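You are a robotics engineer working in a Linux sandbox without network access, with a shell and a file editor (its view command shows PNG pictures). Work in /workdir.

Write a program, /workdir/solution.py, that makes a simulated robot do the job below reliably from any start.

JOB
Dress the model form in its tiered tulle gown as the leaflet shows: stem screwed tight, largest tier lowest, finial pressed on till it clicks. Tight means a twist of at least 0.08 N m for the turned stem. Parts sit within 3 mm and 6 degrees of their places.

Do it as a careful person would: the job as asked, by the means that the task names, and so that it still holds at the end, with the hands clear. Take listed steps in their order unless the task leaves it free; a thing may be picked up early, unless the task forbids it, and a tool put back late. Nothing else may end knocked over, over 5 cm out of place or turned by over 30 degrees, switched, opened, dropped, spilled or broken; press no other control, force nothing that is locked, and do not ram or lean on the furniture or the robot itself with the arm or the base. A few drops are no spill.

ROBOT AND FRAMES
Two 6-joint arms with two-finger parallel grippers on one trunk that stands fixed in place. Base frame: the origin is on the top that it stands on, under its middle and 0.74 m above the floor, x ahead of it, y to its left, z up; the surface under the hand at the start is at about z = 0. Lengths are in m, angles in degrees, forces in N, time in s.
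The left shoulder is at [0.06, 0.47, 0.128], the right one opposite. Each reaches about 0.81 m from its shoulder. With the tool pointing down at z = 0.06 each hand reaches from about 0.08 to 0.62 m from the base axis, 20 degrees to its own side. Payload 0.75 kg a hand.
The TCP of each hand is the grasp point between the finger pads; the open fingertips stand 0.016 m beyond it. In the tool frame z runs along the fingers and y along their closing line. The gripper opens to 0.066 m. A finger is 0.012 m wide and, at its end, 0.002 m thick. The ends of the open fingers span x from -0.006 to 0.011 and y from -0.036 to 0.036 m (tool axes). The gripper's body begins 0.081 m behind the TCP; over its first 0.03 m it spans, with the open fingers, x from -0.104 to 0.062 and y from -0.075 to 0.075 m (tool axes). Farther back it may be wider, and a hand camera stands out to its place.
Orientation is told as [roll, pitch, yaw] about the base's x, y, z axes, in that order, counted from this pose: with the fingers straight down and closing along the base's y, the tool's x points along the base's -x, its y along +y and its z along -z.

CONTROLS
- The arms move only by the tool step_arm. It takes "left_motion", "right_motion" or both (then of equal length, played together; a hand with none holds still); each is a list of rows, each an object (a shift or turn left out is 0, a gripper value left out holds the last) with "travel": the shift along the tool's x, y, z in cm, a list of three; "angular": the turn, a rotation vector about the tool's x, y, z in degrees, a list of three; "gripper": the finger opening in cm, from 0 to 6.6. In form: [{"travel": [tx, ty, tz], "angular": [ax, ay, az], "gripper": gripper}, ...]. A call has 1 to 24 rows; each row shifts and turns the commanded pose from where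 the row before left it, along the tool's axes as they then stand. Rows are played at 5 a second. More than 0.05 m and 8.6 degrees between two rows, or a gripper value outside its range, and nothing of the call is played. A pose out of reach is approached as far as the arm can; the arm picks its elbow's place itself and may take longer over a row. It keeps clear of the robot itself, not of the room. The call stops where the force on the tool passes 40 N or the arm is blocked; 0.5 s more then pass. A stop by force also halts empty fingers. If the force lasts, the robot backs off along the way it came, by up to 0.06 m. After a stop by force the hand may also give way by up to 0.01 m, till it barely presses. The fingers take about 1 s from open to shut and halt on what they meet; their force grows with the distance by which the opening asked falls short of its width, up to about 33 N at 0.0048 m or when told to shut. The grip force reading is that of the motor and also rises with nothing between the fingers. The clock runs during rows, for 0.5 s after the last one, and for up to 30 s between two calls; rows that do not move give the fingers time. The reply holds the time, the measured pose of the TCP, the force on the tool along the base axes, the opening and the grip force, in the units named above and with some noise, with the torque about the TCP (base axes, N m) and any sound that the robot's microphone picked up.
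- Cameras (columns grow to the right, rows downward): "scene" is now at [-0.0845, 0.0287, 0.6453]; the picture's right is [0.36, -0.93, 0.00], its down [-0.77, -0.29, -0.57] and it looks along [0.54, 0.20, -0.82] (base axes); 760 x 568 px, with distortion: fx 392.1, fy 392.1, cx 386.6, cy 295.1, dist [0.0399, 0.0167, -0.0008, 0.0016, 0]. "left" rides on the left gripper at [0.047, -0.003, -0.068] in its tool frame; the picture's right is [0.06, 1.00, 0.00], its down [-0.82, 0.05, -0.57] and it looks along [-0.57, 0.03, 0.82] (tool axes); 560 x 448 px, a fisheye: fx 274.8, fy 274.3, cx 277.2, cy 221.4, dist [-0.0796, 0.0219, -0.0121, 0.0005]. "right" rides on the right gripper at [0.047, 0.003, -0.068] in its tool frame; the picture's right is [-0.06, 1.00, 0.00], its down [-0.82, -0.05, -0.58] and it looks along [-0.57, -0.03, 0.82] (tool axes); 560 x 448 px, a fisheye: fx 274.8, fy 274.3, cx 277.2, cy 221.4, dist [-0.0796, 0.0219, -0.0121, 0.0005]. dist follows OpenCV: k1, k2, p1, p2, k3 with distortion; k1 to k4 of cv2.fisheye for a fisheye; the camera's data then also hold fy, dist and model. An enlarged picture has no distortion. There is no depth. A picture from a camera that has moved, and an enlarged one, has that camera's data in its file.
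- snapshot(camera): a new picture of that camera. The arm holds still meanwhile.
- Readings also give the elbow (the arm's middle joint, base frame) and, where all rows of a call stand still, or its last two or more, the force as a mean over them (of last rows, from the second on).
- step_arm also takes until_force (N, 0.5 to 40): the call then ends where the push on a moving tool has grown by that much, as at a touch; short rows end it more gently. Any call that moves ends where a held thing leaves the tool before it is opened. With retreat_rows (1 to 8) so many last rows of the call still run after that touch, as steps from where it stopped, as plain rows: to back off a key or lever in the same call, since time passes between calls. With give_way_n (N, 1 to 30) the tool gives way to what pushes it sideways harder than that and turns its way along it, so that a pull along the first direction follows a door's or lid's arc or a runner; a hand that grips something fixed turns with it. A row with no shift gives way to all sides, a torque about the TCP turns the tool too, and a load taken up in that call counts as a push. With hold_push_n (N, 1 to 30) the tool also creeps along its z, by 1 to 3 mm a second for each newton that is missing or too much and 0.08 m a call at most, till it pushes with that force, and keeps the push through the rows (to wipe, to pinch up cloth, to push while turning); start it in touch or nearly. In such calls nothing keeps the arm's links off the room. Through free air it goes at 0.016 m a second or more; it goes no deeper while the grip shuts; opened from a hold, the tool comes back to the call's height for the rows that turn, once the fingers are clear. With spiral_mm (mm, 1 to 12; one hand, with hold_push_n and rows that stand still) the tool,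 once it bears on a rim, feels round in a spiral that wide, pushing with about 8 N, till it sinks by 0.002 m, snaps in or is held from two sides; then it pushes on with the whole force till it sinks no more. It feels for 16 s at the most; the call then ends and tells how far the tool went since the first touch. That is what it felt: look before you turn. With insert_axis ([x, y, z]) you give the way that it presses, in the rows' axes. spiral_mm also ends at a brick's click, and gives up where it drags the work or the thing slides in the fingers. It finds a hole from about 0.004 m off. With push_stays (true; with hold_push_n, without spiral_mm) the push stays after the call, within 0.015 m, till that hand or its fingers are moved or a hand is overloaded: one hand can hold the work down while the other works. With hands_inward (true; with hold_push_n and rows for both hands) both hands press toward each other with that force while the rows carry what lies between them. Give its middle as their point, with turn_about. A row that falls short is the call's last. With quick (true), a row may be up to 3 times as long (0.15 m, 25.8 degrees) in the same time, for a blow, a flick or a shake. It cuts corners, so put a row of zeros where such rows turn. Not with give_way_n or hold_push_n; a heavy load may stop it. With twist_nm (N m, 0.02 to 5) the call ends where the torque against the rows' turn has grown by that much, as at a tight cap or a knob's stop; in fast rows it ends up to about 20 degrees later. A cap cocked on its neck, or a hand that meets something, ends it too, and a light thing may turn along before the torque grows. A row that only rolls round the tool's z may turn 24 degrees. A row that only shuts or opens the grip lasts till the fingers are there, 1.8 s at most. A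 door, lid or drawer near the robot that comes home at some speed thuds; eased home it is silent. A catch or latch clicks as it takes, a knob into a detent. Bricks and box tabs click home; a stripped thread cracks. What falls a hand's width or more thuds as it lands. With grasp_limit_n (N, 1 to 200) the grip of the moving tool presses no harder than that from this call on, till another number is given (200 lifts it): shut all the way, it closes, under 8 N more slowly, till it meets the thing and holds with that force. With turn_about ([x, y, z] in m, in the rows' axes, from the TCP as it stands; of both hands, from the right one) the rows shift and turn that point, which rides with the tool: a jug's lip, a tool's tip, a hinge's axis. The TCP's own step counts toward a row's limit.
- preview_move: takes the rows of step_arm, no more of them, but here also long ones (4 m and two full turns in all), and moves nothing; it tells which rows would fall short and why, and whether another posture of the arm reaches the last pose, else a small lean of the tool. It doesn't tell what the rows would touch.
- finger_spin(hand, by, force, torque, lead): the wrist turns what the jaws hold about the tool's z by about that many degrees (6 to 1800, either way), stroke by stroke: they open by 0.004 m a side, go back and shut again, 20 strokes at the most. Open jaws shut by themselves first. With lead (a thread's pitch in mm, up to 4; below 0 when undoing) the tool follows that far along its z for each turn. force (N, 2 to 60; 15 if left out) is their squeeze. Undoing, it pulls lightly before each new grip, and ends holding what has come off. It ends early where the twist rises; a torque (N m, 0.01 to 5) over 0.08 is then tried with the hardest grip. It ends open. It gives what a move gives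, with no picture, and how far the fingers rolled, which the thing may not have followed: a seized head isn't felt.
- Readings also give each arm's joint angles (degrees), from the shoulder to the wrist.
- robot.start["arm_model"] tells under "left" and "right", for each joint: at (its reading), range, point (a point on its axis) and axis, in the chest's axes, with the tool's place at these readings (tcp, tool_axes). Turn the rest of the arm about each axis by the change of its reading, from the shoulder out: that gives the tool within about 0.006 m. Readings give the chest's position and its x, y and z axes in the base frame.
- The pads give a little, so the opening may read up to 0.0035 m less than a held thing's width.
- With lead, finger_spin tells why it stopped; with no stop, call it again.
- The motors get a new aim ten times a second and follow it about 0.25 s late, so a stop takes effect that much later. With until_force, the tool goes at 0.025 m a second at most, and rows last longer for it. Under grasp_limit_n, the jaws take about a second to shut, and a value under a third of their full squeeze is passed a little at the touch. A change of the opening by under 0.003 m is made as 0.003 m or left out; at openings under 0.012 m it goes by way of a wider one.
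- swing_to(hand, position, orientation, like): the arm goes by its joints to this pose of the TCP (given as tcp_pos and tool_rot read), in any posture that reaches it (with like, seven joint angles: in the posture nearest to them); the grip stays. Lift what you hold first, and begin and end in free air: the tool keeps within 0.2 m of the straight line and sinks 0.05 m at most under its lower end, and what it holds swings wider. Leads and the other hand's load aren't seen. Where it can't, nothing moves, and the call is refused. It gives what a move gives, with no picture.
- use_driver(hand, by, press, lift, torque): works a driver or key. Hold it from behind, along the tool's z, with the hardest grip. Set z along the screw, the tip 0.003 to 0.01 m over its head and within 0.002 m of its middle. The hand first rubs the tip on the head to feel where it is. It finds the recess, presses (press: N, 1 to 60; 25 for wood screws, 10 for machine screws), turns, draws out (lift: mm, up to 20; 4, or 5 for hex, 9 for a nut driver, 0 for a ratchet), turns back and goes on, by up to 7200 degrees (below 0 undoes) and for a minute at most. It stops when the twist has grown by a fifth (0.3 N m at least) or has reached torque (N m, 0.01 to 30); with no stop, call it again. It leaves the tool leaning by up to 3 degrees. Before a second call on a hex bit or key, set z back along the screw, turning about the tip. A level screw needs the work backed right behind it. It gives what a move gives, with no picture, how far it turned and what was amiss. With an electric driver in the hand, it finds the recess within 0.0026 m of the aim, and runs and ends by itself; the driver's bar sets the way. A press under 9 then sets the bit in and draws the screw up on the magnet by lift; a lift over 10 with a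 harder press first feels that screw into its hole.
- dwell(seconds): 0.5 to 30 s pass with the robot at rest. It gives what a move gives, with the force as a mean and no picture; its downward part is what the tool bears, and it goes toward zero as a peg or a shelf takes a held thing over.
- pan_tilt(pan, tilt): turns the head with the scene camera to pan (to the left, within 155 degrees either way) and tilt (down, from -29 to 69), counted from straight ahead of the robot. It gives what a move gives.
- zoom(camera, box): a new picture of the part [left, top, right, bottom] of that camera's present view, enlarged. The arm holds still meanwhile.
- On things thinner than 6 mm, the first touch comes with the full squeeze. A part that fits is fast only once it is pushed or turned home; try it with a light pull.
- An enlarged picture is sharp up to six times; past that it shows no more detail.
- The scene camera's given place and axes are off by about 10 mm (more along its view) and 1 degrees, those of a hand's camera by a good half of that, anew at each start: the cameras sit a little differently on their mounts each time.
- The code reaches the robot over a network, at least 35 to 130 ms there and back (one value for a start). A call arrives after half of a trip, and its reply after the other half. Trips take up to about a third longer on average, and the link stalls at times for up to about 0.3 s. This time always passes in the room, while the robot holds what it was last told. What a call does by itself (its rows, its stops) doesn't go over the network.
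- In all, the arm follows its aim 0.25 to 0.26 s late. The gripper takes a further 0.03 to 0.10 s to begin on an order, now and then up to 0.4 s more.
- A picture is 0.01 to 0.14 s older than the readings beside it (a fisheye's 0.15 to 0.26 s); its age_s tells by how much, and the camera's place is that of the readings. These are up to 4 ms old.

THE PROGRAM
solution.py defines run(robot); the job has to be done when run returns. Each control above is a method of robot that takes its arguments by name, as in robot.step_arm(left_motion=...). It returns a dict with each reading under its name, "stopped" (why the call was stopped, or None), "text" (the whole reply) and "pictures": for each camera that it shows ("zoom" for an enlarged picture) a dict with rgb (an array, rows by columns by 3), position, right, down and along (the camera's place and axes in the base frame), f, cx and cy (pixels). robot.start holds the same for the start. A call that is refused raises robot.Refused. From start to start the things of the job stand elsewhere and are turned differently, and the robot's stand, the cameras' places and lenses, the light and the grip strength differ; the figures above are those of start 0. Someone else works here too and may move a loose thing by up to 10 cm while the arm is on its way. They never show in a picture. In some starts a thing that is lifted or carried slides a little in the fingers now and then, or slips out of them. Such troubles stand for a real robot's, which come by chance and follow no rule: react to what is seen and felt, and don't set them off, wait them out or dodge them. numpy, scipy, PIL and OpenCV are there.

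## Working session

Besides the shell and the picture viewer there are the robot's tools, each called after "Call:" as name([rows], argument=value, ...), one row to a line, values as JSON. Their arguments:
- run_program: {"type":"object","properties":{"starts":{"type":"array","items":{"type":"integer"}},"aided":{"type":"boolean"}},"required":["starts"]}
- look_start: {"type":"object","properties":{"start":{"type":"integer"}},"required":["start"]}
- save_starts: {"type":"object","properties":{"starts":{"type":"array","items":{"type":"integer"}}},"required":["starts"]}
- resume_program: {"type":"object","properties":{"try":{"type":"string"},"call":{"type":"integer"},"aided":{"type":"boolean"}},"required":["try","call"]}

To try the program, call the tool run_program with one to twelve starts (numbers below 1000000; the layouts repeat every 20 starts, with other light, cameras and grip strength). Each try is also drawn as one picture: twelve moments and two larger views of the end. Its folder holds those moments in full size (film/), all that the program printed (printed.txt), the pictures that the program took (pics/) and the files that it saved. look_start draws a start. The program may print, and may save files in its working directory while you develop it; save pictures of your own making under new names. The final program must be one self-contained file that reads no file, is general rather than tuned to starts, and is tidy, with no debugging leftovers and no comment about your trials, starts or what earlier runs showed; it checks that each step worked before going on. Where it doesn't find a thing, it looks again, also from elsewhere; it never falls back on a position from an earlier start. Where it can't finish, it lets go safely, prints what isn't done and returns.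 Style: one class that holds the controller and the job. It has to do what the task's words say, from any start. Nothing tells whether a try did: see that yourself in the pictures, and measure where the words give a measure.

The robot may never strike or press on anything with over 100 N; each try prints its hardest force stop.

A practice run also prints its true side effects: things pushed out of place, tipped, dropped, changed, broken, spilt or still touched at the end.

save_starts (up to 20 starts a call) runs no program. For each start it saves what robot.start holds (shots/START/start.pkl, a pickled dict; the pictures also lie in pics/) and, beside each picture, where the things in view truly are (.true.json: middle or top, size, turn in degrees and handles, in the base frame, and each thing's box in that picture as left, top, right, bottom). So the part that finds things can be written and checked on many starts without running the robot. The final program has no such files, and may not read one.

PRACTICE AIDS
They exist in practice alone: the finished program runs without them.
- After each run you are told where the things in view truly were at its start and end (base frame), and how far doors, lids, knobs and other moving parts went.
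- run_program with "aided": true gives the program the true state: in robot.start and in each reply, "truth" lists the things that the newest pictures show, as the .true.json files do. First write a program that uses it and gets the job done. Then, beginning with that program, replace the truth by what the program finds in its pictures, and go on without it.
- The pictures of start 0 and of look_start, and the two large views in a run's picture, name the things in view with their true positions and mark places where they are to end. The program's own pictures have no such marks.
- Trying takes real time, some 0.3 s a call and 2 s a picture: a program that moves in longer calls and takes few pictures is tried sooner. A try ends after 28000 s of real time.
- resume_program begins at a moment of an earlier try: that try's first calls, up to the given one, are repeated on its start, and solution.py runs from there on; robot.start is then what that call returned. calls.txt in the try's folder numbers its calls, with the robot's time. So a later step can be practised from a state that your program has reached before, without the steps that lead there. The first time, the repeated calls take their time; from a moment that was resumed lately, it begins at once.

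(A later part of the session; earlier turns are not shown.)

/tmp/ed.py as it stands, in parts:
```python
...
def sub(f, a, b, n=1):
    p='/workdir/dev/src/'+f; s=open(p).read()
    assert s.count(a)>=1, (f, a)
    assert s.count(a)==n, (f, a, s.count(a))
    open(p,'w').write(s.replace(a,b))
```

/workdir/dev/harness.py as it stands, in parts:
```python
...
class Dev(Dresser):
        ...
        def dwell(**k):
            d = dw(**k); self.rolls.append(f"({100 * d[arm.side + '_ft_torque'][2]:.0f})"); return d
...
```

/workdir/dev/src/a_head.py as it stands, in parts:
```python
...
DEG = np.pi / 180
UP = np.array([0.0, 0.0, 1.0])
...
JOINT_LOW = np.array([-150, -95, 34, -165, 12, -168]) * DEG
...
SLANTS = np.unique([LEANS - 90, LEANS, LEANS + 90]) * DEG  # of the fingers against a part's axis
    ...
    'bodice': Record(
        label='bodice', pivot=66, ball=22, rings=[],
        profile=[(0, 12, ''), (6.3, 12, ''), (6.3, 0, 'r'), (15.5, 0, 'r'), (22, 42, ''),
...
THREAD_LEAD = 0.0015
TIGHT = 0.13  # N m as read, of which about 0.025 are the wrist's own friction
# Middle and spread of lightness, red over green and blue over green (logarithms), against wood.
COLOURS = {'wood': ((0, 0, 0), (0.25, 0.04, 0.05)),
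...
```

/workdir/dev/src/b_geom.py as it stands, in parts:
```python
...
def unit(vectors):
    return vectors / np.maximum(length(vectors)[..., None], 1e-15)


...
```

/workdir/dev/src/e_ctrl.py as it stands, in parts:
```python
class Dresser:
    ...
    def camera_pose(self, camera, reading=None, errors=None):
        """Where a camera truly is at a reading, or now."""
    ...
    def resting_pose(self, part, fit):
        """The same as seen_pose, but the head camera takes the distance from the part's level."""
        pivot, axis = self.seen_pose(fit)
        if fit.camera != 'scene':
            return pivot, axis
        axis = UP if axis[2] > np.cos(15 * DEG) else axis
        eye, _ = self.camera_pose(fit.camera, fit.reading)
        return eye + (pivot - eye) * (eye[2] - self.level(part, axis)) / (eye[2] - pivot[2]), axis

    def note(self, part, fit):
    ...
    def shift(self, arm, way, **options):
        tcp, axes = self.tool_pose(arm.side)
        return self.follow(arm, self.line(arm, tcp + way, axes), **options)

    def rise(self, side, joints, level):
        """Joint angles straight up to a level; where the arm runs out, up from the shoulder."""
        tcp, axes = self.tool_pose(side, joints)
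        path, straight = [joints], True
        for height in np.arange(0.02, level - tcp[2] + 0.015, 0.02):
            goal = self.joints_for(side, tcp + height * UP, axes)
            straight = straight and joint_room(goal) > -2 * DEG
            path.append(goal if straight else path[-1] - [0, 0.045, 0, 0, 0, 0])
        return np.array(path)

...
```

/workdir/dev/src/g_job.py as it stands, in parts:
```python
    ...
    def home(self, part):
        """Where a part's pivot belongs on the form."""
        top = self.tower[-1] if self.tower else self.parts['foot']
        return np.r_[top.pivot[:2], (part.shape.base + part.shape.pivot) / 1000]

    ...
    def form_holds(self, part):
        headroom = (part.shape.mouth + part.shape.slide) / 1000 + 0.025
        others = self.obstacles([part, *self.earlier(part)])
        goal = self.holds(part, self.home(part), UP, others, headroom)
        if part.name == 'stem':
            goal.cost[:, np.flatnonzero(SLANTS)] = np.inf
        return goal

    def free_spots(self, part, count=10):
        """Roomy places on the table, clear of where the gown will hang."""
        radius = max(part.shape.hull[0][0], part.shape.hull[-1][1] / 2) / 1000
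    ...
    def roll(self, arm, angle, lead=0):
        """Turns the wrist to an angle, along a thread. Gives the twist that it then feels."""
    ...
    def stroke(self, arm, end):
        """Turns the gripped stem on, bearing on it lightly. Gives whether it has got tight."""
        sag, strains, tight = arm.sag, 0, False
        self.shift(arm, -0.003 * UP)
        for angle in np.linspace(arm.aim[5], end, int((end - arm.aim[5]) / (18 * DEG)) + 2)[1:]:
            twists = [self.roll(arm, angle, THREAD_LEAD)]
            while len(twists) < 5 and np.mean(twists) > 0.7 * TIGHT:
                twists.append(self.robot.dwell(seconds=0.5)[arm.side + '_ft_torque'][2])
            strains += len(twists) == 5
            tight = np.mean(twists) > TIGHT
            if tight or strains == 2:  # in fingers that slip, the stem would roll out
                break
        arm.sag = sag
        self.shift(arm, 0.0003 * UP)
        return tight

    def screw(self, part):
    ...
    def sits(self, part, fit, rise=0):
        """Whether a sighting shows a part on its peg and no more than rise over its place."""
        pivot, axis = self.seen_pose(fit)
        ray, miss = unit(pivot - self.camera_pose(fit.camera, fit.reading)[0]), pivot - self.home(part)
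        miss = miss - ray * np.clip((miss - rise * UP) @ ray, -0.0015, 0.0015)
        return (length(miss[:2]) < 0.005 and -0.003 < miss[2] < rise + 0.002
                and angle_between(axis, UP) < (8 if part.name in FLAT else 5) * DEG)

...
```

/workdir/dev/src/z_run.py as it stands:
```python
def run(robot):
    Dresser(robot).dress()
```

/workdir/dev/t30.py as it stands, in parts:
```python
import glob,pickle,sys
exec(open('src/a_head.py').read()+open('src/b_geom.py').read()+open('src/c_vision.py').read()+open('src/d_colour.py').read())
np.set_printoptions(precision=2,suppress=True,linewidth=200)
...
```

```bash
cd /workdir && sed -n 418,480p dev/src/g_job.py; cat dev/src/z_run.py; cat dev/src/f_find.py; cat dev/build.sh; cat /tmp/ed.py; cat dev/harness.py
```

```text
    def step(self):
        """Makes sure of where everything is, and does the leaflet's next step."""
        if not all(arm.calibrated for arm in self.arms.values()):
            self.prepare()
        self.park_both()
        self.check_form()
        self.check_table()
        part = self.next_part()
        if part.name == 'foot':
            self.search_by_hand(part)
            self.tower.append(part)
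            return
        for other in self.lost_parts():
            self.search_by_hand(other)
        self.area = ConvexHull(np.vstack([self.ground, self.covered()]))
        for other in list(self.parts.values())[len(self.tower) + 1:]:
            if len(self.tower) > 1 and self.in_the_way(other):
                move = self.plan(other, to_form=False)
                self.set_down(self.pick(other, move), move)
        self.put_on(part)

    def free_hands(self):
        """Sets down what the hands still hold, opens them and takes them out of the way."""
        self.read(self.robot.dwell(seconds=0.5))
        for arm in self.arms.values():
            if self.from_parked(arm) > 4 * DEG:
                arm.snags.append(arm.joints)
            if arm.adrift:
                self.realign(arm)
            if arm.load and self.holding(arm):
                self.set_down(arm, self.plan(arm.load.part, to_form=False))
            elif arm.load:
                part, arm.load = arm.load.part, None
                part.lost, part.pivot = True, self.tool_pose(arm.side)[0]
            if arm.width < 0.04:
                self.squeeze(arm, 0.045)
        self.park_both()

    def attempt(self, action):
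        """Whether an action goes through without a setback."""
        try:
            action()
        except (Setback, self.robot.Refused) as trouble:
            print(f'Setback: {trouble}')
            return False
        return True

    def dress(self):
        """Does the job. After a setback it frees its hands, looks round and tries again."""
        setbacks, free = 0, True
        while len(self.tower) < len(self.parts) and setbacks < 20:
            free = self.attempt(self.step if free else self.free_hands)
            setbacks += not free
        for _ in range(4):
            if self.attempt(self.free_hands):
                break
        missing = [part.shape.label for part in self.parts.values() if part not in self.tower]
        print('Not done: ' + ', '.join(missing) if missing else 'The form is dressed.')
def run(robot):
    Dresser(robot).dress()
    # ------------------------------------------------------------------------------ finding
    def survey(self, camera, points, radius):
        """Wide views round these points, with their colours told apart."""
        views = list(filter(None, (self.view(camera, point, radius) for point in points)))
        for view in views:
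            view.colours = colour_shares(view)
        return views

    def hidden(self, eye, point, but=()):
        """Whether a point lies in or, seen from the eye, behind a part or an arm's base."""
        ray = point + np.linspace(0, 0.6, 40)[:, None] * (eye - point)
        return gap(ray, self.obstacles(but)[1:]).min() < -0.003

    def guesses(self, views, part, tilt):
        """Places at which both the colours and the outline of a part show in the views."""
        shape, guesses = part.shape, []
        fan = spin(np.arange(-21, 22, 7)[:, None] * DEG * UP) if tilt else np.eye(3)
        reach = 0.022 if part.name == 'bodice' else 0.005 + shape.hull[0][0] / 5000
        rows = np.vstack([likely_places(view, shape, tilt) for view in views])
        for _ in range(20 if tilt else 8):
            if len(rows) == 0:
                break
            pivot, axis = rows[rows[:, 0].argmax(), 1:].reshape(2, 3)
            alike = length(rows[:, 1:4] - pivot) < 0.008 + shape.hull[0][0] / 1200
            rows = rows[~alike | (rows[:, 4:] @ axis < 0.85)]
            middle = middle_of(shape, pivot, axis)
            view = min(views, key=lambda view: abs(
                pixels(view, (middle - view.place) @ view.axes) / view.size - 0.5).max())
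            fit = (not self.hidden(view.place, middle)
                   and self.fit_in(view, shape, pivot, fan @ axis, reach, 0.2 if tilt else 0.03))
            if not fit or fit.power < 0.36:
                continue
            pivot, axis = self.resting_pose(part, fit)
            like = likeness(view, shape, pivot, axis)[0]
            refuted = any(length(pivot - place) < 0.012 for place in part.refuted)
            if like > 0.22 and not (refuted and view.camera == 'scene'):
                merit = like ** 2 * fit.power ** 3 * (1 if tilt == shape.tilts[0] else 0.6)
                guesses.append(Record(part=part, fit=fit, merit=merit,
                                      offset=middle_of(shape, pivot, axis) - view.place))
        return guesses

    def identify(self, views, parts):
        """Shares out the things in the views among these parts, and looks at each closely."""
        for view in views:
            view.place, view.axes = self.camera_pose(view.camera, view.reading)
        guesses = [guess for part in parts for tilt in part.shape.tilts if views
                   for guess in self.guesses(views, part, tilt)]
        things, scores, chosen = [], np.zeros((len(parts), len(guesses))), {}
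        for guess in sorted(guesses, key=lambda guess: -guess.merit):
            near = [k for k, ray in enumerate(things) if length(np.cross(ray, guess.offset)) < 0.03]
            if not near:
                things.append(unit(guess.offset))
            cell = parts.index(guess.part), near[0] if near else len(things) - 1
            if cell not in chosen:
                scores[cell], chosen[cell] = guess.merit, guess
        for cell in zip(*linear_sum_assignment(scores, maximize=True)):
            if cell in chosen:
                part, fit = chosen[cell].part, chosen[cell].fit
                fit = self.sight(fit.camera, part.shape, *self.resting_pose(part, fit), 0.004)
                if fit:
                    self.note(part, fit)

    def lost_parts(self):
        return [part for part in self.parts.values() if part.lost]

    def search_by_head(self):
        if self.lost_parts():
            self.park_both()
            tiles = [np.array([x, y, 0.03]) for x in (0.15, 0.4) for y in (-0.1, 0.18, 0.46)]
            views = self.survey('scene', tiles, 0.2)
            if not self.sightings:  # the foot's size tells how far the table is
                self.identify(views, [self.parts['foot']])
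            self.identify(views, self.lost_parts())

    def look_from(self, point, distance, variant=0):
        """Takes a hand's camera to an easy viewpoint of a point. Gives its arm, or None."""
        options = []
        for arm in self.arms.values():
            joints = self.viewpoints(arm, point, distance)
            if len(joints):
                costs = posture_cost(joints) + 0.1 * length(joints - arm.joints)
                eyes, _ = self.camera_pose(arm.side, joints)
                options += [(cost, arm.side, posture) for cost, posture, eye
                            in zip(costs, joints, eyes) if not self.hidden(eye, point + 0.02 * UP)]
        if not options:
            return None
        options.sort(key=lambda option: option[0])
        _, side, posture = options[7 * variant % len(options)]
        self.travel(self.use(side), posture, grip=WIDE_OPEN)
        return self.arms[side]

    def search_by_hand(self, part):
        """Looks for a part where it was, then where the head can't see, then all over."""
        eye, _ = self.camera_pose('scene')
        grid = np.mgrid[0.08:0.53:0.04, -0.24:0.63:0.04, 0.02:1].reshape(3, -1).T
        grid = grid[gap(grid, self.obstacles()) > 0.015]
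        urgency = np.array([self.hidden(eye, spot) for spot in grid]) - length(grid - part.pivot)
        spot = part.pivot * [1, 1, 0] + 0.02 * UP
        while part.lost and len(grid):
            arm = self.look_from(spot, 0.16)
            if arm:
                self.identify(self.survey(arm.side, [spot], 0.14), self.lost_parts())
            unseen = length(grid - spot) > (0.085 if arm else 0.01)
            grid, urgency = grid[unseen], urgency[unseen]
            spot = grid[urgency.argmax()] if len(grid) else None
        if part.lost:
            raise Setback(f'the {part.shape.label} is nowhere to be seen')

    def check_table(self):
        """Looks whether the loose parts are where they were, and seeks those that aren't."""
        self.park_both()
        view, = self.survey('scene', [TABLE_MIDDLE], 0.42)
        for part in self.parts.values():
            shape, pivot, axis = part.shape, part.pivot, part.axis
            if (not part.lost and part not in self.tower
                    and not self.hidden(view.place, middle_of(shape, pivot, axis), [part])
                    and likeness(view, shape, pivot, axis)[0] < 0.45):
                part.lost = not self.sight('scene', shape, pivot, axis, 0.004)
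        self.search_by_head()

    def look_on_form(self, part):
        """Seeks a part at its place on the form with a hand's camera."""
        for variant in range(2):
            arm = self.look_from(self.home(part) + 0.01 * UP, 0.07, variant)
            fit = arm and self.sight(arm.side, WORN[part.name], self.home(part), UP, 0.02, 0.2)
            if fit and fit.power > 0.36 and self.seen_pose(fit)[0][2] > self.home(part)[2] - 0.004:
                return fit
        return None

    def over_form(self, part):
        return bool(self.tower) and length((part.pivot - self.home(part))[:2]) < 0.03

    def check_form(self):
        """Measures the top of the form afresh. A part that is gone from there counts as lost."""
        part = self.next_part()
        if self.tower and (part.lost or self.over_form(part)):
            fit = self.look_on_form(part)
            part.lost = not fit
            if fit:
                self.note(part, fit)
                if part.name != 'stem':  # any other part hides the one under it
                    return
        while self.tower:
            top = self.tower[-1]
            fit = (self.sight('scene', WORN[top.name], top.pivot, UP, 0.008)
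                   or self.look_on_form(top))
            if fit:
                self.note(top, fit)
                return
            self.tower.pop().lost = True

#!/bin/bash
# build.sh [experiment.py]  -> solution.py
cd /workdir
if [ -n "$1" ]; then cat dev/src/[a-y]_*.py dev/harness.py "$1" > solution.py; else cat dev/src/[a-z]_*.py > solution.py; fi
python3 -c "import ast;ast.parse(open('/workdir/solution.py').read())" && wc -l solution.py
import re
def sub(f, a, b, n=1):
    p='/workdir/dev/src/'+f; s=open(p).read()
    assert s.count(a)>=1, (f, a)
    assert s.count(a)==n, (f, a, s.count(a))
    open(p,'w').write(s.replace(a,b))


# ================================================================== DEV HARNESS
import pickle, time, sys, os, traceback, builtins
sys.path.insert(0, '/workdir/dev')
import vis
np.set_printoptions(precision=3, suppress=True, linewidth=200)
LOGF = None
def log(*a):
    global LOGF
    if LOGF is None: LOGF = open('dev.log', 'a')
    builtins.print(*a, file=LOGF, flush=True)
def mm(v): return np.round(np.asarray(v) * 1000, 1)
class Counted:
    def __init__(s, robot, n=0):
        s.r = robot; s.n = n; s.start = robot.start; s.Refused = robot.Refused; s.truth = {}; s.t = 0; s.last = None
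        s.take(robot.start)
    def take(s, d):
        for t in d.get('truth', []) or []:
            if t['name'] in vis.NAMES: s.truth[vis.NAMES[t['name']]] = dict(t, n=s.n)
        if 'time_s' in d: s.t = d['time_s']; s.last = d
    def __getattr__(s, k):
        f = getattr(s.r, k)
        def g(**kw):
            d = f(**kw); s.n += 1; s.take(d)
            extra = [l for l in d['text'].split('\n') if l and not l.startswith(('time_s', 'left_', 'right_', 'chest', 'head pan', 'left joints allow', 'right joints allow', 'stops so far'))]
            if extra and k not in ('zoom', 'snapshot', 'preview_move'): log(f'   [{s.n}] {k} NOTE', ' | '.join(extra)[:400])
            return d
        return g
class Dev(Dresser):
    quiet = False
    def __init__(self, robot, state=None):
        if state:
            d = pickle.load(open(state, 'rb')); n = d.pop('n'); tr = d.pop('truth')
            super().__init__(Record(start=pickle.load(open('/workdir/shots/0/start.pkl', 'rb'))))
            self.__dict__.update(d)
            self.robot = Counted(robot, n); self.robot.truth = {**tr, **self.robot.truth}
            if 'left_tcp_pos' in robot.start: self.read(robot.start)
            for p in self.parts.values(): p.shape = SHAPES[p.name]
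            for a in self.arms.values(): a.__dict__.setdefault('snags', [])
            if 'ground' not in d: self.ground = self.area.points
        else:
            super().__init__(Counted(robot))
        globals()['print'] = lambda *a: (self.say('PRINT', *a), builtins.print(*a))
    def say(self, *a): log(f'[{self.robot.n} t={self.robot.t:.0f}]', *a)
    def checkpoint(self, tag):
        d = {k: v for k, v in self.__dict__.items() if k != 'robot'}; d['n'] = self.robot.n; d['truth'] = self.robot.truth
        os.makedirs('states', exist_ok=True)
        pickle.dump(d, open(f'states/{self.robot.n}.pkl', 'wb')); self.say('CHECKPOINT', tag)
    def step(self):
        self.read(self.robot.dwell(seconds=0.5)); self.checkpoint(self.next_part().name); return super().step()
    def guesses(self, views, part, tilt):
        self.quiet = True
        try: G = super().guesses(views, part, tilt)
        finally: self.quiet = False
        if G: self.say('  guesses', part.name, tilt, [(round(1000 * g.merit), mm(self.resting_pose(part, g.fit)[0]).round().tolist()) for g in sorted(G, key=lambda g: -g.merit)[:2]])
        return G
    def survey(self, camera, points, radius):
        V = super().survey(camera, points, radius); os.makedirs('fits', exist_ok=True)
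        for k, v in enumerate(V):
            tag = f'fits/{self.robot.n - len(V) + 1 + k:04d}_{camera}_survey'
            cv2.imwrite(tag + '.jpg', v.rgb[..., ::-1], [1, 93])
            pickle.dump(dict(view=dict(camera=v.camera, reading=v.reading, f=v.f, centre=v.centre, size=v.size), pose=(v.place, v.axes)), open(tag + '.pkl', 'wb'))
        return V
    def fit_in(self, view, shape, pivot, axes, reach, tilt_doubt):
        fit = super().fit_in(view, shape, pivot, axes, reach, tilt_doubt)
        if self.quiet: return fit
        name = [k for k, s in SHAPES.items() if s.label == shape.label][0]
        im = (255 * (view.rgb / 255.) ** 0.7).astype('u1')
        if fit:
            p, a = self.seen_pose(fit)
            self.say(f'  fit {view.camera} {name} r{1000*reach:.0f} pw {fit.power:.2f} at', mm(p), 'mv', mm(p - pivot), f'tilt {np.degrees(angle_between(a, UP)):.1f} dt {np.degrees(angle_between(a, np.array(axes)).min()):.1f}')
            for u in trace(view, shape, fit.pivot, fit.axis, 8)[1]: cv2.circle(im, tuple((u * 16).round().astype(int).tolist()), 14, (0, 255, 0), -1, cv2.LINE_AA, 4)
        else: self.say(f'  fit {view.camera} {name} NONE')
        os.makedirs('fits', exist_ok=True); tag = f'fits/{self.robot.n:04d}_{view.camera}_{name}'
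        cv2.imwrite(tag + '.jpg', im[..., ::-1], [1, 80])
        cv2.imwrite(tag + '.raw.webp', view.rgb[..., ::-1], [cv2.IMWRITE_WEBP_QUALITY, 90, ])
        pickle.dump(dict(view=dict(camera=view.camera, reading=view.reading, f=view.f, centre=view.centre, size=view.size), pose=self.camera_pose(view.camera, view.reading), name=name, worn=shape is WORN[name], pivot=pivot, axes=axes, reach=reach, tilt_doubt=tilt_doubt, fit=fit and vars(fit), truth=self.robot.truth.get(name)), open(tag + '.pkl', 'wb'))
        return fit
    def calibrate_arm(self, arm):
        super().calibrate_arm(arm)
        for c, e in self.errors.items(): self.say(' errors', c, np.round(e / DOUBT_UNITS, 1).tolist())
    def plan(self, part, *a, **k):
        m = super().plan(part, *a, **k); lean = lambda x: np.degrees(np.arctan2(-x[2, 0], -x[2, 2])).round()
        self.say('MOVE', part.name, m.side, 'from', mm(part.pivot).round(), 'FORM' if m.final else 'to', mm(m.pivot).round(), 'lean', lean(m.take), lean(m.put), 'END' * int(m.slant == ENDWISE)); return m
    def pick(self, part, move):
        arm = super().pick(part, move); state(self, arm, 'picked'); return arm
    def settle(self, arm, tcp, axes, within):
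        rows = []
        def follow(arm, path, **kw):
            r = Dev.follow(self, arm, path, **kw); t, a = self.tool_pose(arm.side); x = mm(t - tcp + PINCH * (a - axes)[:, 2])
            rows.append(f"{x[0]},{x[1]},{x[2]}:{r[arm.side + '_mean force'][2]:.0f}"); return r
        old = self.__dict__.get('follow'); self.follow = follow
        try: super().settle(arm, tcp, axes, within)
        finally:
            del self.follow
            if old: self.follow = old
            if len(rows) > 3 or any(int(r.split(':')[1]) > 7 for r in rows): self.say('   settle', mm(within), 'z', mm(tcp[2] - PINCH), ' '.join(rows))
    def follow(self, arm, path, **kw):
        q0, a0, s0 = arm.joints, arm.aim, arm.sag; r = super().follow(arm, path, **kw)
        with open('moves.txt', 'a') as f: f.write(' '.join(f'{v:.5f}' for v in np.r_[self.robot.n, arm.side == 'left', bool(arm.load), len(path), q0, a0, s0, path[-1], arm.aim, arm.joints, r.get(arm.side + '_mean force', r[arm.side + '_force'])]) + '\n')
        return r
    def lower(self, arm, tcp, axes, depth, play):
        rows = []; load = arm.load; mouth = on_axis(load.part.shape, load.pivot, load.axis, load.part.shape.mouth); res = 'exc'
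        def follow(arm, path, **kw):
            r = Dev.follow(self, arm, path, **kw); t, a = self.tool_pose(arm.side); x = mm(t + a @ mouth - tcp - axes @ mouth)
            rows.append(f"{x[0]},{x[1]},{x[2]}:{r[arm.side + '_mean force'][2]:.1f}"); return r
        self.follow = follow
        try: res = super().lower(arm, tcp, axes, depth, play)
        finally:
            del self.follow
            self.say('LOWER', load.part.name, 'left', mm(res) if isinstance(res, float) else res, ' '.join(rows))
        return res
    def roll(self, arm, angle, lead=0):
        T = super().roll(arm, angle, lead); self.rolls = getattr(self, 'rolls', []) + [f'{100*T:.0f}' if lead else '|']; return T
    def stroke(self, arm, end):
        R = self.robot; dw = R.__getattr__('dwell')
        def dwell(**k):
            d = dw(**k); self.rolls.append(f"({100 * d[arm.side + '_ft_torque'][2]:.0f})"); return d
        R.dwell = dwell
        try: return super().stroke(arm, end)
        finally: del R.dwell; self.rolls.append(f"<F{R.last[arm.side + '_force'][2]:.0f} ff{R.last[arm.side + '_finger_force']:.0f}>")
    def screw(self, part):
        self.rolls = []; self.read(self.robot.dwell(seconds=0.5)); self.checkpoint('screw')
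        try: return super().screw(part)
        finally: self.say('SCREW', ' '.join(self.rolls))
    def press(self, part):
        rows = []; self.read(self.robot.dwell(seconds=0.5)); self.checkpoint('press')
        def follow(arm, path, **kw):
            r = Dev.follow(self, arm, path, **kw)
            if arm.width < 0.025: rows.append(f"{mm(self.tool_pose(arm.side)[0][2])}:{r.get(arm.side + '_mean force', [0, 0, 0])[2]:.0f}:w{mm(arm.width)}")
            return r
        self.follow = follow
        try: return super().press(part)
        finally: del self.follow; self.say('PRESS', ' '.join(rows))
    def put_on(self, part):
        super().put_on(part); self.say('DONE', part.name, mm(part.pivot), self.robot.truth.get(part.name, {}).get('centre'))
def state(D, arm, tag='', ref=None):
    tcp, axes = D.tool_pose(arm.side); r = D.robot.last; s = arm.side
    F = np.array(r.get(s + '_mean force', r[s + '_force'])); x = ''
    if arm.load: x = f'load {mm(on_axis(arm.load.part.shape, arm.load.pivot, arm.load.axis, arm.load.part.shape.grip))}'
    D.say(tag, x, 'F', F, 'w', mm(arm.width), 'ff', r[s + '_finger_force'])
def shot(D, cam, point, rad, tag):
    v = D.view(cam, point, rad)
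    if v: os.makedirs('fits', exist_ok=True); cv2.imwrite(f'fits/{D.robot.n:04d}_{cam}_{tag}.jpg', (255 * (v.rgb[..., ::-1] / 255.) ** 0.7).astype('u1'))
def guard(f):
    def g(robot):
        try: f(robot)
        except Exception: log(traceback.format_exc()); builtins.print(traceback.format_exc()[-500:])
    return g
```

```bash
cd /workdir && cat dev/src/c_vision.py dev/src/d_colour.py; ls dev runs | head -150
```

```text
# ---------------------------------------------------------------------------------- outlines
def camera_axes(picture):
    return np.array([picture['right'], picture['down'], picture['along']]).T


def lens_pixel(picture, point):
    """Where a point, given in the camera's axes, lies in a picture that isn't enlarged."""
    k = picture['dist']
    off = length(point[:2]) + 1e-9
    if picture['model'] == 'fisheye':
        t = np.arctan2(off, point[2])
        radius = t * (1 + k[0] * t ** 2 + k[1] * t ** 4 + k[2] * t ** 6 + k[3] * t ** 8)
    else:
        t = off / max(point[2], 1e-3)
        radius = t * (1 + k[0] * t ** 2 + k[1] * t ** 4)
    return point[:2] / off * radius * picture['f'] + [picture['cx'], picture['cy']]


def pixels(view, points):
    return points[..., :2] / points[..., 2:] * view.f + view.centre


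def visible(shape, points, eye):
    """Which points of a turned part no band of its profile hides from the eye (part's axes)."""
    r, z = np.array([row[:2] for row in shape.profile], float).T
    rise = np.where(abs(np.diff(z)) < 1e-3, 1e-3, np.diff(z))
    slope = np.diff(r) / rise
    ray = unit(eye - points)
    radius, growth = r[:-1] + slope * (points[:, 2:] - z[:-1]), slope * ray[:, 2:]
    a = np.sum(ray[:, :2] ** 2, 1, keepdims=True) - growth ** 2
    b = np.sum(points[:, :2] * ray[:, :2], 1, keepdims=True) - radius * growth
    c = np.sum(points[:, :2] ** 2, 1, keepdims=True) - radius ** 2
    square = b * b - a * c
    hidden = np.zeros(len(points), bool)
    for sign in (1, -1):
        far = (sign * np.sqrt(np.maximum(square, 0)) - b) / np.where(abs(a) < 1e-12, 1e-12, a)
        share = (points[:, 2:] + far * ray[:, 2:] - z[:-1]) / rise
        hidden |= ((square > 0) & (far > 0.4) & (share >= 0) & (share <= 1)).any(1)
    return ~hidden


def outline(shape, eye, step):
    """Rows (point, tangent, is a ring) along the lines that a part shows, in its own axes (mm)."""
    lines = []
    circles = [(r, z, 0) for r, z, marks in shape.profile if 'r' in marks]
    for r, z, ring in circles + [(r, z, 1) for r, z in shape.rings]:
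        count = int(np.clip(2 * np.pi * r / step, 12, 90))
        a = (np.arange(count) + 0.5) * 2 * np.pi / count
        lines.append(np.broadcast_arrays(r * np.cos(a), r * np.sin(a), z,
                                         -np.sin(a), np.cos(a), 0, ring))
    for (r1, z1, marks), (r2, z2, _) in zip(shape.profile, shape.profile[1:]):
        if 's' not in marks or z1 == z2:
            continue
        cos = (r1 + (r2 - r1) / (z2 - z1) * (eye[2] - z1)) / eye[0]
        if abs(cos) < 1:
            count = max(1, int(np.hypot(r2 - r1, z2 - z1) / step))
            share = (np.arange(count) + 0.5) / count
            r, z = r1 + (r2 - r1) * share, z1 + (z2 - z1) * share
            for sin in np.sqrt(1 - cos ** 2) * np.array([1, -1]):
                lines.append(np.broadcast_arrays(r * cos, r * sin, z, (r2 - r1) * cos,
                                                 (r2 - r1) * sin, z2 - z1, 0))
    rows = np.hstack(lines).T
    return rows[visible(shape, rows[:, :3], eye)]


def trace(view, shape, pivot, axis, spacing):
    """The outline in a view: points (camera's axes), pixels, normals and which are rings."""
    base = pivot - axis * shape.pivot / 1000
    across = unit(base @ axis * axis - base + 1e-9)
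    axes = np.c_[across, np.cross(axis, across), axis]
    rows = outline(shape, -base @ axes * 1000, max(spacing * pivot[2] * 1000 / view.f, 0.6))
    points = base + rows[:, :3] @ axes.T / 1000
    at = pixels(view, points)
    along = unit(pixels(view, points + unit(rows[:, 3:6]) @ axes.T * 1e-5) - at)
    keep = (at > 3).all(1) & (at < view.size - 4).all(1) & (points[:, 2] > 0.01)
    return points[keep], at[keep], (along[:, ::-1] * [1, -1])[keep], rows[keep, 6] > 0


def edges_across(view, at, normals, rings, reach, blur, line_width):
    """Offsets along each normal at which an edge (or a bright line) lies, and their strengths."""
    if blur not in view.blurred:
        view.blurred[blur] = cv2.GaussianBlur(view.tone, (0, 0), blur)
    step = blur / 1.5
    k, count = max(1, round(line_width / step)), int(reach / step)
    offsets = np.arange(-count - k, count + k + 1) * step
    tone = 0
    for aside in (-2, 0, 2):
        start = at + aside * normals[:, ::-1] * [-1, 1]
        spots = (start[:, None] + offsets[:, None] * normals[:, None]).astype('f4')
        tone = tone + cv2.remap(view.blurred[blur], spots, None, cv2.INTER_LINEAR,
                                borderMode=cv2.BORDER_REPLICATE) / 3
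    end = len(offsets) - k
    edge = length(tone[:, k + 1:end + 1] - tone[:, k - 1:end - 1]) * 1.875
    grey = tone.mean(2)
    left, right = grey[:, k:-k] - grey[:, :-2 * k], grey[:, k:-k] - grey[:, 2 * k:]
    line = np.where(np.minimum(left, right) > 0, 0.85 * (left + right), 0)
    strength = np.where(rings[:, None], line, edge)
    a, b, c = strength[:, :-2], strength[:, 1:-1], strength[:, 2:]
    peak = (b > a) & (b >= c) & (b > 0.035)
    exact = offsets[k + 1:-k - 1] + step * 0.5 * (a - c) / np.minimum(a - 2 * b + c, -1e-9)
    return np.where(peak, exact, 0), np.where(peak, b / (b + 0.15), 0)


def edge_field(view, shrink):
    """The direction of the edges in a shrunk view, as cosine and sine of twice its angle."""
    if shrink not in view.fields:
        small = cv2.resize(view.tone, None, fx=shrink, fy=shrink, interpolation=cv2.INTER_AREA)
        small = cv2.GaussianBlur(small, (0, 0), 0.8)
        dx, dy = cv2.Sobel(small, cv2.CV_32F, 1, 0) / 8, cv2.Sobel(small, cv2.CV_32F, 0, 1) / 8
        xx, yy, xy = (dx * dx).sum(2), (dy * dy).sum(2), (dx * dy).sum(2)
        field = np.dstack([xx - yy, 2 * xy]) / (xx + yy + 4e-4)[..., None]
        view.fields[shrink] = cv2.GaussianBlur(field, (0, 0), 1)
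    return view.fields[shrink]


def slide_outline(view, shape, pivot, axes, reach, scales=(1,)):
    """Slides outlines over a view; gives (score, pivot, axis) of the best places, best first."""
    shrink = min(1, pivot[2] / view.f / 0.0005)
    n = int(reach / pivot[2] * view.f * shrink) + 1
    field = np.pad(edge_field(view, shrink), ((n, n + 1), (n, n + 1), (0, 0)))
    found = []
    for axis in axes:
        for scale in scales:
            _, at, normals, _ = trace(view, shape, pivot * scale, axis, 2 / shrink)
            if len(at) < 10:
                continue
            nx, ny = normals.T.astype('f4')
            cells = np.round((at + 0.5) * shrink - 0.5).astype(int)
            score = sum(field[y:y + 2 * n + 1, x:x + 2 * n + 1] @ weight for (x, y), weight
                        in zip(cells, np.c_[nx * nx - ny * ny, 2 * nx * ny])) / len(at)
            for _ in range(2):
                y, x = np.unravel_index(score.argmax(), score.shape)
                shift = np.array([x - n, y - n, 0]) / shrink * pivot[2] / view.f
                found.append((score[y, x], (pivot + shift) * scale, axis))
                score[max(0, y - 4):y + 5, max(0, x - 4):x + 5] = -1
    return sorted(found, key=lambda place: -place[0])


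def fit_outline(view, shape, pivot, axis, tilt_doubt):
    """Draws an outline onto the edges near it. Gives its pose in the camera's axes, how well the
    edges back it (power) and how firmly they fix it (information), or None."""
    first_pivot, first_axis = pivot, axis
    prior = np.repeat([0.01, tilt_doubt], 3) ** -2.0
    mm = view.f / pivot[2] / 1000
    widths = max(mm, 2) * 0.7 ** np.arange(12)
    for width in [*widths[widths > 0.7], 0.7, 0.7]:
        points, at, normals, rings = trace(view, shape, pivot, axis, 6)
        if len(points) < 12:
            return None
        offsets, strengths = edges_across(view, at, normals, rings, 3 * width + 2,
                                          1 + (width > 4.5), max(0.7 * mm, 2))
        pull = np.c_[normals, -np.sum(normals * points[:, :2], 1) / points[:, 2]]
        pull *= view.f / points[:, 2:]
        slopes = np.c_[pull, np.cross(points - pivot, pull)]
        back = np.r_[first_pivot - pivot, np.cross(axis, first_axis)]
        step = np.zeros(6)
        for _ in range(3):
            votes = strengths * np.exp(-0.5 * ((offsets - (slopes @ step)[:, None]) / width) ** 2)
            total = votes.sum(1)
            weighted = slopes.T * total / (total + 0.1) / max(width, 1) ** 2 / 4
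            information = weighted @ slopes
            aims = (votes * offsets).sum(1) / (total + 1e-9)
            step = np.linalg.solve(information + np.diag(prior), weighted @ aims + prior * back)
        pivot, axis = pivot + step[:3], spin(step[3:]) @ axis
    near = abs(offsets - (slopes @ step)[:, None]) < max(1, 0.12 * mm)
    return Record(pivot=pivot, axis=axis, power=(strengths * near).max(1).mean(),
                  information=information)


def best_fit(view, shape, pivot, axes, reach, tilt_doubt):
    """Seeks a part within reach of a place, with its axis near one of axes (camera's axes)."""
    scales = (0.92, 1, 1.08) if reach > 0.012 and len(axes) == 1 else (1,)
    places = slide_outline(view, shape, pivot, axes, reach, scales)[:3 + len(axes) // 4]
    fits = [fit_outline(view, shape, at, axis, tilt_doubt) for _, at, axis in places]
    return max(filter(None, fits), key=lambda fit: fit.power, default=None)


def fit_weights(fit):
    """Two directions across the fitted axis, and the matrix that turns a miss of the pivot and
    a tilt about these directions into standard deviations."""
    across = align(UP, fit.axis)[:, :2]
    pick = np.block([[np.eye(3), np.zeros((3, 3))], [np.zeros((2, 3)), across.T]])
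    spread = pick @ np.linalg.inv(fit.information + np.eye(6)) @ pick.T
    spread += np.diag([3e-4, 3e-4, 3e-4, 0.005, 0.005]) ** 2
    spread[:3, :3] += np.outer(fit.pivot, fit.pivot) * 0.004 ** 2
    return across, np.linalg.cholesky(np.linalg.inv(spread)).T


# ---------------------------------------------------------------------------------- colours
def colour_shares(view):
    """For each of the colours, a map of how surely the pixels of a view have it."""
    tone = cv2.GaussianBlur(view.tone, (0, 0), 0.8)
    wooden = tone[tone[..., 0] - tone[..., 2] > 0.22]
    tone -= np.median(wooden, 0) if len(wooden) else 0
    red, green, blue = np.moveaxis(tone, 2, 0)
    looks = np.dstack([tone.mean(2), red - green, blue - green])
    near = {name: np.exp(-0.5 * length((looks - middle) / spread) ** 2).astype('f4')
            for name, (middle, spread) in COLOURS.items()}
    total = sum(near.values()) + 0.02
    return {name: share / total for name, share in near.items()}


def likeness(view, shape, pivots, axis):
    """For each pivot, by how much a part's silhouette holds more of the part's colours than the
    band around it does."""
    colour = sum(view.colours[name] for name in shape.colours)
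    colour = cv2.GaussianBlur(colour, (0, 0), shape.hull[0][0] / 25)
    ways = euler('ZY', np.arange(20) * 18 * DEG, 0)[:, :2, 0].astype('f4')
    pivots = (np.atleast_2d(pivots) - view.place) @ view.axes
    body = pivots[:, None] + ring_points(shape, shape.body, axis, 20) @ view.axes
    body = pixels(view, body).astype('f4')
    rim = np.take_along_axis(body, (ways @ body.swapaxes(1, 2)).argmax(2)[..., None], 1)
    middle, margin = rim.mean(1, keepdims=True), ways * view.f / pivots[:, 2, None, None]
    inside = np.hstack([middle + share * (rim - middle) for share in (0.45, 0.72, 0.92)])
    outside = np.hstack([middle + 1.04 * (rim - middle) + far * margin for far in (0.001, 0.005)])
    held, spilt = (cv2.remap(colour, spots.astype('f4'), None, cv2.INTER_LINEAR).mean(1)
                   for spots in (inside, outside))
    return np.where(((outside > 0) & (outside < view.size)).all((1, 2)), held - spilt, 0)


def lightness_agrees(view, shape, fit):
    """Whether a fitted part is as dark or as pale as it should be, if its shape has probes."""
    tones = []
    for ring in getattr(shape, 'probes', ()):
        points = fit.pivot + ring_points(shape, [ring], fit.axis, 24)
        spots = pixels(view, points[length(points).argsort()[:12]]).astype('f4')
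        tones.append(np.median(cv2.remap(view.tone, spots[None], None, cv2.INTER_LINEAR)))
    return not tones or (tones[0] < tones[1] - 0.55) == ('black' in shape.colours)


def likely_places(view, shape, tilt):
    """Rows (likeness, pivot, axis) of where a view suggests that a part rests with a tilt."""
    radius = int(shape.hull[0][0] / 1000 * view.f * -view.axes[2, 2] / view.place[2]) + 1
    colour = view.colours[shape.colours[0]]
    blob = cv2.blur(colour, (2 * radius, 2 * radius)) - cv2.blur(colour, (4 * radius, 4 * radius))
    step = max(2, radius // 8)
    spots = np.argwhere(blob[::step, ::step] > 0.1 / len(shape.colours) ** 3)[:, ::-1] * step
    rays = np.c_[(spots - view.centre) / view.f, np.ones(len(spots))] @ view.axes.T
    rays = rays[rays[:, 2] < -0.3]
    rows = [np.zeros((0, 7))]
    for axis in euler('ZY', np.arange(16 if tilt else 1) * 22.5 * DEG, tilt * DEG)[..., 2]:
        offset = middle_of(shape, np.zeros(3), axis)
        drop = resting_height(shape, axis) + offset[2] - view.place[2]
        pivots = view.place + rays * drop / rays[:, 2:] - offset
        pivots = pivots[(abs(pivots - TABLE_MIDDLE)[:, :2] < TABLE_REACH).all(1)][:30000]
        if len(pivots):
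            score = likeness(view, shape, pivots, axis)
            rows.append(np.c_[score, pivots, np.tile(axis, (len(pivots), 1))][score > 0.15])
    return np.vstack(rows)


dev:
__pycache__
build.sh
core.py
dims.json
drift.py
e1.py
e2.py
e3.py
e4.py
e40.py
e41.py
e5.py
e6.py
fm.py
full.py
grid.py
harness.py
harness_old.py
items.pkl
kin.py
kin0.py
lg.sh
lib0.py
logmont.py
mont.py
mv1.py
mv2.py
mv3.py
mv4.py
prof.py
q.py
res5.pkl
src
src_bak1
src_bak2
src_bak3
src_bak4
t1.py
t10.py
t11.py
t12.py
t13.py
t14.py
t15.py
t16.py
t17.py
t18.py
t19.py
t2.py
t20.py
t3.py
t30.py
t31.py
t32.py
t33.py
t4.py
t5.py
t6.py
t7.py
t8.py
t9.py
tab.py
tiles.py
vis.py
x1.py
x10.py
x11.py
x12.py
x13.py
x14.py
x2.py
x3.py
x4.py
x5.py
x6.py
x7.py
x8.py
x9.py

runs:
002_start0
003_start0
004_start0
005_start0
006_start0
007_start0
007_start10
007_start14
008_start0
008_start3
009_start0
010_start20
010_start21
010_start22
010_start23
010_start24
010_start25
010_start26
010_start27
010_start28
010_start29
011_start30
011_start31
011_start32
011_start33
011_start34
011_start35
011_start36
011_start37
011_start38
011_start39
013_start0
014_start0
015_start0
016_start0
017_start0
018_start0
019_start0
020_start0
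020_start43
021_start0
022_start0
023_start0
023_start43
024_start0
025_start0
026_start0
027_start0
028_start0
029_start40
029_start44
029_start53
030_start44
031_start44
032_start44
033_start2
034_start60
034_start61
034_start62
034_start63
034_start64
034_start65
034_start66
034_start67
035_start60
036_start60
037_start66
038_start68
038_start69
```

```bash
cd /workdir && ls runs/038_start68 | head -30; cat dev/lg.sh; bash dev/lg.sh 038 'SCREW' 900; cat dev/full.py
```

```text
calls.txt
dev.log
film
film.png
fits
moves.txt
pics
printed.txt
solution.py
states
#!/bin/bash
# lg.sh RUNPREFIX [pattern]
for d in /workdir/runs/$1*; do echo "== $(basename $d)"; grep -E "${2:-.}" $d/dev.log | sed 's/ t=[0-9]*//; s/\[ */[/g; s/ *\]/]/g' | cut -c1-${3:-420} | tr -s ' '; done
== 038_start68
[709] SCREW | 3 -2 3 -1 -2 -1 0 4 0 3 2 -1 -1 5 3 4 <F12 ff32> | 4 7 7 0 0 2 3 1 -3 1 4 5 0 1 -1 5 <F10 ff33> | -5 1 2 -2 2 1 -1 -1 3 -1 4 1 -1 7 -2 1 <F9 ff33> | 1 4 -1 2 2 2 -1 4 -2 2 -1 4 8 17 (11) (16) (15) (15) <F5 ff33>
== 038_start69
[292] SCREW | -1 -2 0 -2 0 2 0 -1 5 4 5 2 -2 0 0 -4 <F4 ff23> | 3 1 2 1 0 5 1 1 5 0 1 2 1 2 2 1 <F0 ff22> | 0 -1 0 1 -3 2 3 -4 1 2 3 1 1 5 3 3 <F8 ff23> | -1 1 3 2 1 3 -2 -1 2 3 1 3 7 17 (15) (16) (12) (10) <F4 ff23>
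== 038_start70
[467] SCREW | -1 3 5 2 3 3 3 6 1 1 0 1 3 1 -1 -2 <F1 ff33> | -2 2 -2 3 3 4 2 0 0 1 -2 0 0 2 -1 2 <F6 ff33> | 2 3 2 0 6 -2 -2 -3 -2 1 -1 -1 4 -1 2 -1 <F10 ff33> | 6 3 2 5 3 4 6 -1 -3 3 3 2 4 6 14 (14) (17) (12) (15) <F7 ff33>
== 038_start71
[369] SCREW | 1 2 4 2 2 0 4 1 3 5 6 3 7 8 4 5 <F4 ff33> | 3 3 5 0 4 4 1 4 2 2 1 4 1 0 1 0 <F11 ff33> | 2 3 -1 -2 7 2 5 0 0 3 3 3 3 4 4 5 <F9 ff33> | 8 4 3 4 3 3 2 2 4 1 3 6 7 11 (7) 36 (28) (25) (24) (25) <F0 ff33>
== 038_start72
[252] SCREW | 3 2 1 2 4 4 7 2 0 2 3 0 2 5 1 -2 <F0 ff30> | 1 8 0 2 4 1 6 4 1 2 2 0 2 3 3 -2 <F-0 ff30> | -1 1 2 2 7 2 3 0 2 -2 5 -1 2 -2 1 2 <F0 ff30> | 1 3 4 0 3 2 4 1 -1 2 2 2 1 9 37 (29) (31) (27) (28) <F13 ff29>
== 038_start73
[415] SCREW | 3 3 6 3 5 3 4 4 6 1 3 5 2 4 1 2 <F7 ff27> | 3 3 2 3 4 6 3 2 2 1 7 8 2 5 2 1 <F3 ff27> | 2 1 4 -3 3 6 3 -1 5 3 6 2 6 1 1 0 <F5 ff27> | 4 3 3 5 3 2 3 2 3 4 3 2 14 (13) (14) (12) (17) <F4 ff27>
== 038_start74
[538] SCREW | 3 0 -2 0 2 3 -1 0 -1 -1 -6 2 1 -1 0 1 <F3 ff24> | 1 -1 1 1 0 -1 5 -3 -2 -4 6 -1 1 3 3 0 <F5 ff24> | 2 3 -6 -2 0 -5 2 1 0 -1 -1 3 -2 -1 -1 -2 <F9 ff24> | 3 5 -1 6 4 7 6 1 2 0 -1 2 8 27 (24) (19) (22) (22) <F-0 ff24>
== 038_start75
[297] SCREW | 5 0 3 4 3 1 -1 1 3 -2 3 4 -2 -2 2 2 <F3 ff24> | 2 5 2 4 5 3 2 4 2 1 6 -1 7 5 2 5 <F10 ff24> | 0 0 -2 -1 1 0 1 -3 -2 4 2 4 1 3 3 4 <F5 ff24> | 1 0 2 -1 6 3 2 8 -1 -1 1 4 -1 7 19 (17) (19) (18) (10) <F3 ff24>
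== 038_start76
[444] SCREW | 2 3 3 5 5 1 5 1 6 2 1 6 8 2 6 1 <F5 ff29> | 4 1 2 3 4 5 1 4 6 5 3 -1 4 6 0 4 <F1 ff30> | 6 3 3 4 0 6 3 1 6 2 2 1 6 2 -1 -1 <F1 ff30> | 2 7 6 9 3 1 5 5 3 1 3 2 7 18 (13) (11) (8) (8) 33 (33) (25) (25) (24) <F4 ff30>
== 038_start77
[271] SCREW | 2 2 0 -2 -1 3 5 -2 -2 1 -1 2 2 0 -1 1 <F7 ff25> | 4 2 3 0 2 -1 1 1 1 2 5 5 3 -1 1 -2 <F9 ff25> | -3 2 -2 2 2 3 0 0 -1 1 1 3 5 5 3 4 <F11 ff25> | 0 5 3 -1 0 1 5 2 0 4 2 2 9 13 (11) (16) (10) (11) 21 (21) (22) (18) (22) <F6 ff25>
== 038_start78
[293] SCREW | 6 2 1 4 6 3 4 -1 3 1 7 3 0 4 3 0 <F7 ff25> | 4 2 2 5 3 -1 1 2 1 5 2 0 2 4 0 -1 <F11 ff25> | 4 2 3 2 6 5 -2 4 3 5 3 2 0 8 2 2 <F6 ff24> | 3 6 3 4 5 1 4 7 -1 2 -1 -2 8 28 (17) (20) (14) (12) <F7 ff25>
== 038_start79
[530] SCREW | 1 3 4 2 6 3 3 4 0 -1 3 1 0 -1 -1 -1 <F7 ff34> | 6 4 7 2 4 5 4 5 1 3 4 0 -1 -3 2 0 <F0 ff34> | -1 5 8 5 6 5 5 6 4 2 -1 -3 6 -3 1 -1 <F5 ff33> | 2 5 2 7 2 2 1 5 0 -1 3 2 8 14 (14) (10) (12) (12) 38 (34) (29) (26) (24) <F7 ff33>
@guard
def run(robot):
    D = Dev(robot); D.dress(); D.say('END cpu', round(time.process_time()))
```

```bash
cd /workdir && cat > /tmp/e1.py <<'EOF'
import sys; sys.path.insert(0,'/tmp')
from ed import sub
sub('g_job.py', '''        sag, strains, tight = arm.sag, 0, False
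        self.shift(arm, -0.003 * UP)
        for angle in np.linspace(arm.aim[5], end, int((end - arm.aim[5]) / (18 * DEG)) + 2)[1:]:
            twists = [self.roll(arm, angle, THREAD_LEAD)]
            while len(twists) < 5 and np.mean(twists) > 0.7 * TIGHT:
                twists.append(self.robot.dwell(seconds=0.5)[arm.side + '_ft_torque'][2])
            strains += len(twists) == 5
            tight = np.mean(twists) > TIGHT
            if tight or strains == 2:  # in fingers that slip, the stem would roll out
                break
        arm.sag = sag
        self.shift(arm, 0.0003 * UP)
        return tight
''', '''        sag, strains = arm.sag, []
        self.shift(arm, -0.003 * UP)
        # Strained any more often, the stem would roll out of fingers that slip.
        while arm.aim[5] < end - 4 * DEG and len(strains) < 3 and max(strains, default=0) < FIRM:
            angle = min(arm.aim[5] + (8 if strains else 18) * DEG, end)
            twists = [self.roll(arm, angle, THREAD_LEAD)]
            while len(twists) < 5 and np.mean(twists) > 0.7 * TIGHT:
                twists.append(self.robot.dwell(seconds=0.5)[arm.side + '_ft_torque'][2])
            if len(twists) == 5:
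                strains.append(np.mean(twists))
        arm.sag = sag
        self.shift(arm, 0.0003 * UP)
        return max(strains, default=0) > TIGHT
''')
sub('a_head.py', '''TIGHT = 0.13  # N m as read, of which about 0.025 are the wrist's own friction
''', '''TIGHT, FIRM = 0.135, 0.18  # the least and the wanted twist as read (N m); 0.025 of it is friction
''')
sub('a_head.py', "label='bodice', pivot=66, ball=22,", "label='bodice', pivot=66, ball=48,")
sub('g_job.py', '''        if part.name == 'stem':
            goal.cost[:, np.flatnonzero(SLANTS)] = np.inf
        return goal
''', '''        if part.name == 'stem':
            goal.cost[:, np.flatnonzero(SLANTS)] = np.inf
        elif part.name != 'finial':  # held aslant, a part hides the peg from the camera
            goal.cost[:, np.flatnonzero(SLANTS > 35 * DEG)] += 2
        return goal
''')
sub('e_ctrl.py', '''            path.append(goal if straight else path[-1] - [0, 0.045, 0, 0, 0, 0])
''', '''            fold = np.clip(JOINT_LOW[2] - path[-1][2], 0, 0.2) * np.array([0, -0.5, 1, 0, -0.5, 0])
            path.append(goal if straight else path[-1] + fold - [0, 0.045, 0, 0, 0, 0])
''')
sub('z_run.py', 'def run(robot):', '\n\ndef run(robot):')
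EOF
python3 /tmp/e1.py && cat dev/t33.py && awk 'length>100{print FILENAME": "FNR": "length}' dev/src/*.py
```

```text
from t13 import *
import glob
np.set_printoptions(precision=1,suppress=True,linewidth=200)
class S2(Sim):
    def follow(s,arm,path,**kw): s.path=np.array(path)
for L in [77]+list(range(20)):
    D=S2(Fake(pickle.load(open(f'/workdir/shots/{L}/start.pkl','rb'))))
    for a in D.arms.values():
        D.path=None; D.park(a)
        if L==77 or len(D.path)>3:
            print(L,a.side,np.degrees(a.joints),np.array(a.angles),D.tool_pose(a.side)[0]*1000,len(D.path),'room %.0f'%np.degrees(joint_room(D.path).min()))
            if L==77: print(np.degrees(D.path))
dev/src/g_job.py: 359: 103
```

```bash
cd /workdir && cat > /tmp/e2.py <<'EOF'
import sys; sys.path.insert(0,'/tmp')
from ed import sub
sub('g_job.py', '''        ray, miss = unit(pivot - self.camera_pose(fit.camera, fit.reading)[0]), pivot - self.home(part)
''', '''        eye, _ = self.camera_pose(fit.camera, fit.reading)
        ray, miss = unit(pivot - eye), pivot - self.home(part)
''')
EOF
python3 /tmp/e2.py && dev/build.sh && cd dev && head -30 t13.py && python3 t33.py
```

```text
1673 solution.py
# offline planner check
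import sys,json,pickle,time
from core import *
import vis
class Fake:
    class Refused(Exception): pass
    def __init__(s,start): s.start=start
HH=np.array([[-0.003,0.053,-0.104,0.029],[-0.104,0.017,-0.132,0.011],[0,0.023,-0.031,0.023],[0.065,-0.015,-0.087,-0.012]]); BB=np.array([[0.034,0.025,0.055,0.078],[-0.025,0.04,0.057,0.078],[0.003,0.002,0.167,0.037]])
HH=np.vstack([HH,HH*[1,-1,1,1]]); BB=np.vstack([BB,BB*[1,-1,1,1]])
class Sim(Dresser):
    def follow(s,arm,path,**kw):
        arm.joints=arm.aim=np.array(path[-1]); s.worst=min(s.worst,joint_room(np.array(path)).min())
        if 'grip' in kw: arm.width=kw['grip']
        return {arm.side+'_mean force':[0,0,0]}
    previews=0
    def permitted(s,arm,tcp,axes):
        tcp = tcp + 0.004 * unit((SHOULDER[arm.side] - tcp) * [1, 1, 0])
        way = s.joints_for(arm.side, tcp + np.linspace(0.06, -0.002, 4)[:, None] * UP, axes)
        if base_distance(way).min() > BASE_ZONE: return True
        s.previews+=1; t,A,_,_=arm_chain(way); P=(t+[0,0,.128])[:,None]+np.einsum('nij,pj->npi',A,HH[:,:3])
        return (length(P[:,:,None]-BB[:,:3])-HH[:,3][:,None]-BB[:,3]).min()>0
    def settle(s,arm,tcp,axes,*a,**k): s.follow(arm,s.line(arm,tcp,axes))
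    def squeeze(s,arm,o,f=200): arm.width=o
    def sight(s,*a,**k): return Record()
    def note(s,*a): pass
    def check_load(s,arm): arm.width=arm.load.width
def truth(L):
    T={}
    for c in ('left','right','scene'):
        d=json.load(open(f'/workdir/shots/{L}/pics/000_{c}.true.json')); d=d if isinstance(d,list) else d['things']
77 left [-10.4  -0.3  81.6   0.1  99.3 -10.4] [10.4 -0.2  0.  81.6 -0.1 99.2 10.3] [406.9 406.7 273.3] 1 room 22
[[  8. -25. 105.   0. 100.   0.]]
77 right [ 64.5  49.   14.6   0.  116.9  64.4] [ 64.5  49.4   0.   14.    0.  117.2  64.4] [289.3  10.8 213.2] 12 room -8
[[ 64.5  40.7  26.    0.  111.1  64.4]
 [ 64.5  34.2  34.    0.  107.1  64.4]
 [ 64.5  31.6  34.    0.  107.1  64.4]
 [ 64.5  29.   34.    0.  107.1  64.4]
 [ 64.5  26.4  34.    0.  107.1  64.4]
 [ 64.5  23.8  34.    0.  107.1  64.4]
 [ 64.5  21.3  34.    0.  107.1  64.4]
 [ -3.  -16.7  86.4  -0.  110.3  -0. ]
 [ -3.  -17.9  91.5  -0.  106.4  -0. ]
 [ -3.  -18.9  96.3  -0.  102.6  -0. ]
 [ -3.  -19.6 100.8  -0.   98.8  -0. ]
 [ -3.  -20.  105.    0.   95.    0. ]]
6 right [ 64.1  43.7  25.1   0.  112.2  64. ] [ 64.1  43.4   0.   25.6   0.  111.9  63.9] [290.    3.7 212.9] 12 room 0
8 right [ 64.2  44.2  24.2   0.1 112.3  64. ] [ 64.2  44.1   0.   24.5   0.1 112.2  64. ] [289.8   5.6 211.5] 12 room 0
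9 right [ 56.1  41.7  28.7  -0.1 110.3  56. ] [ 56.1  41.4   0.   29.2  -0.1 110.   56. ] [352.5 -35.1 213.5] 15 room 0
17 right [ 64.   41.4  29.4   0.1 110.   63.9] [ 64.   41.5   0.   29.4   0.  110.   63.8] [289.6   0.7 212.1] 15 room 0
18 right [ 64.   41.7  28.4   0.  110.3  63.9] [ 64.   41.7   0.   28.6   0.1 110.2  63.8] [290.    1.7 214. ] 15 room 0
```

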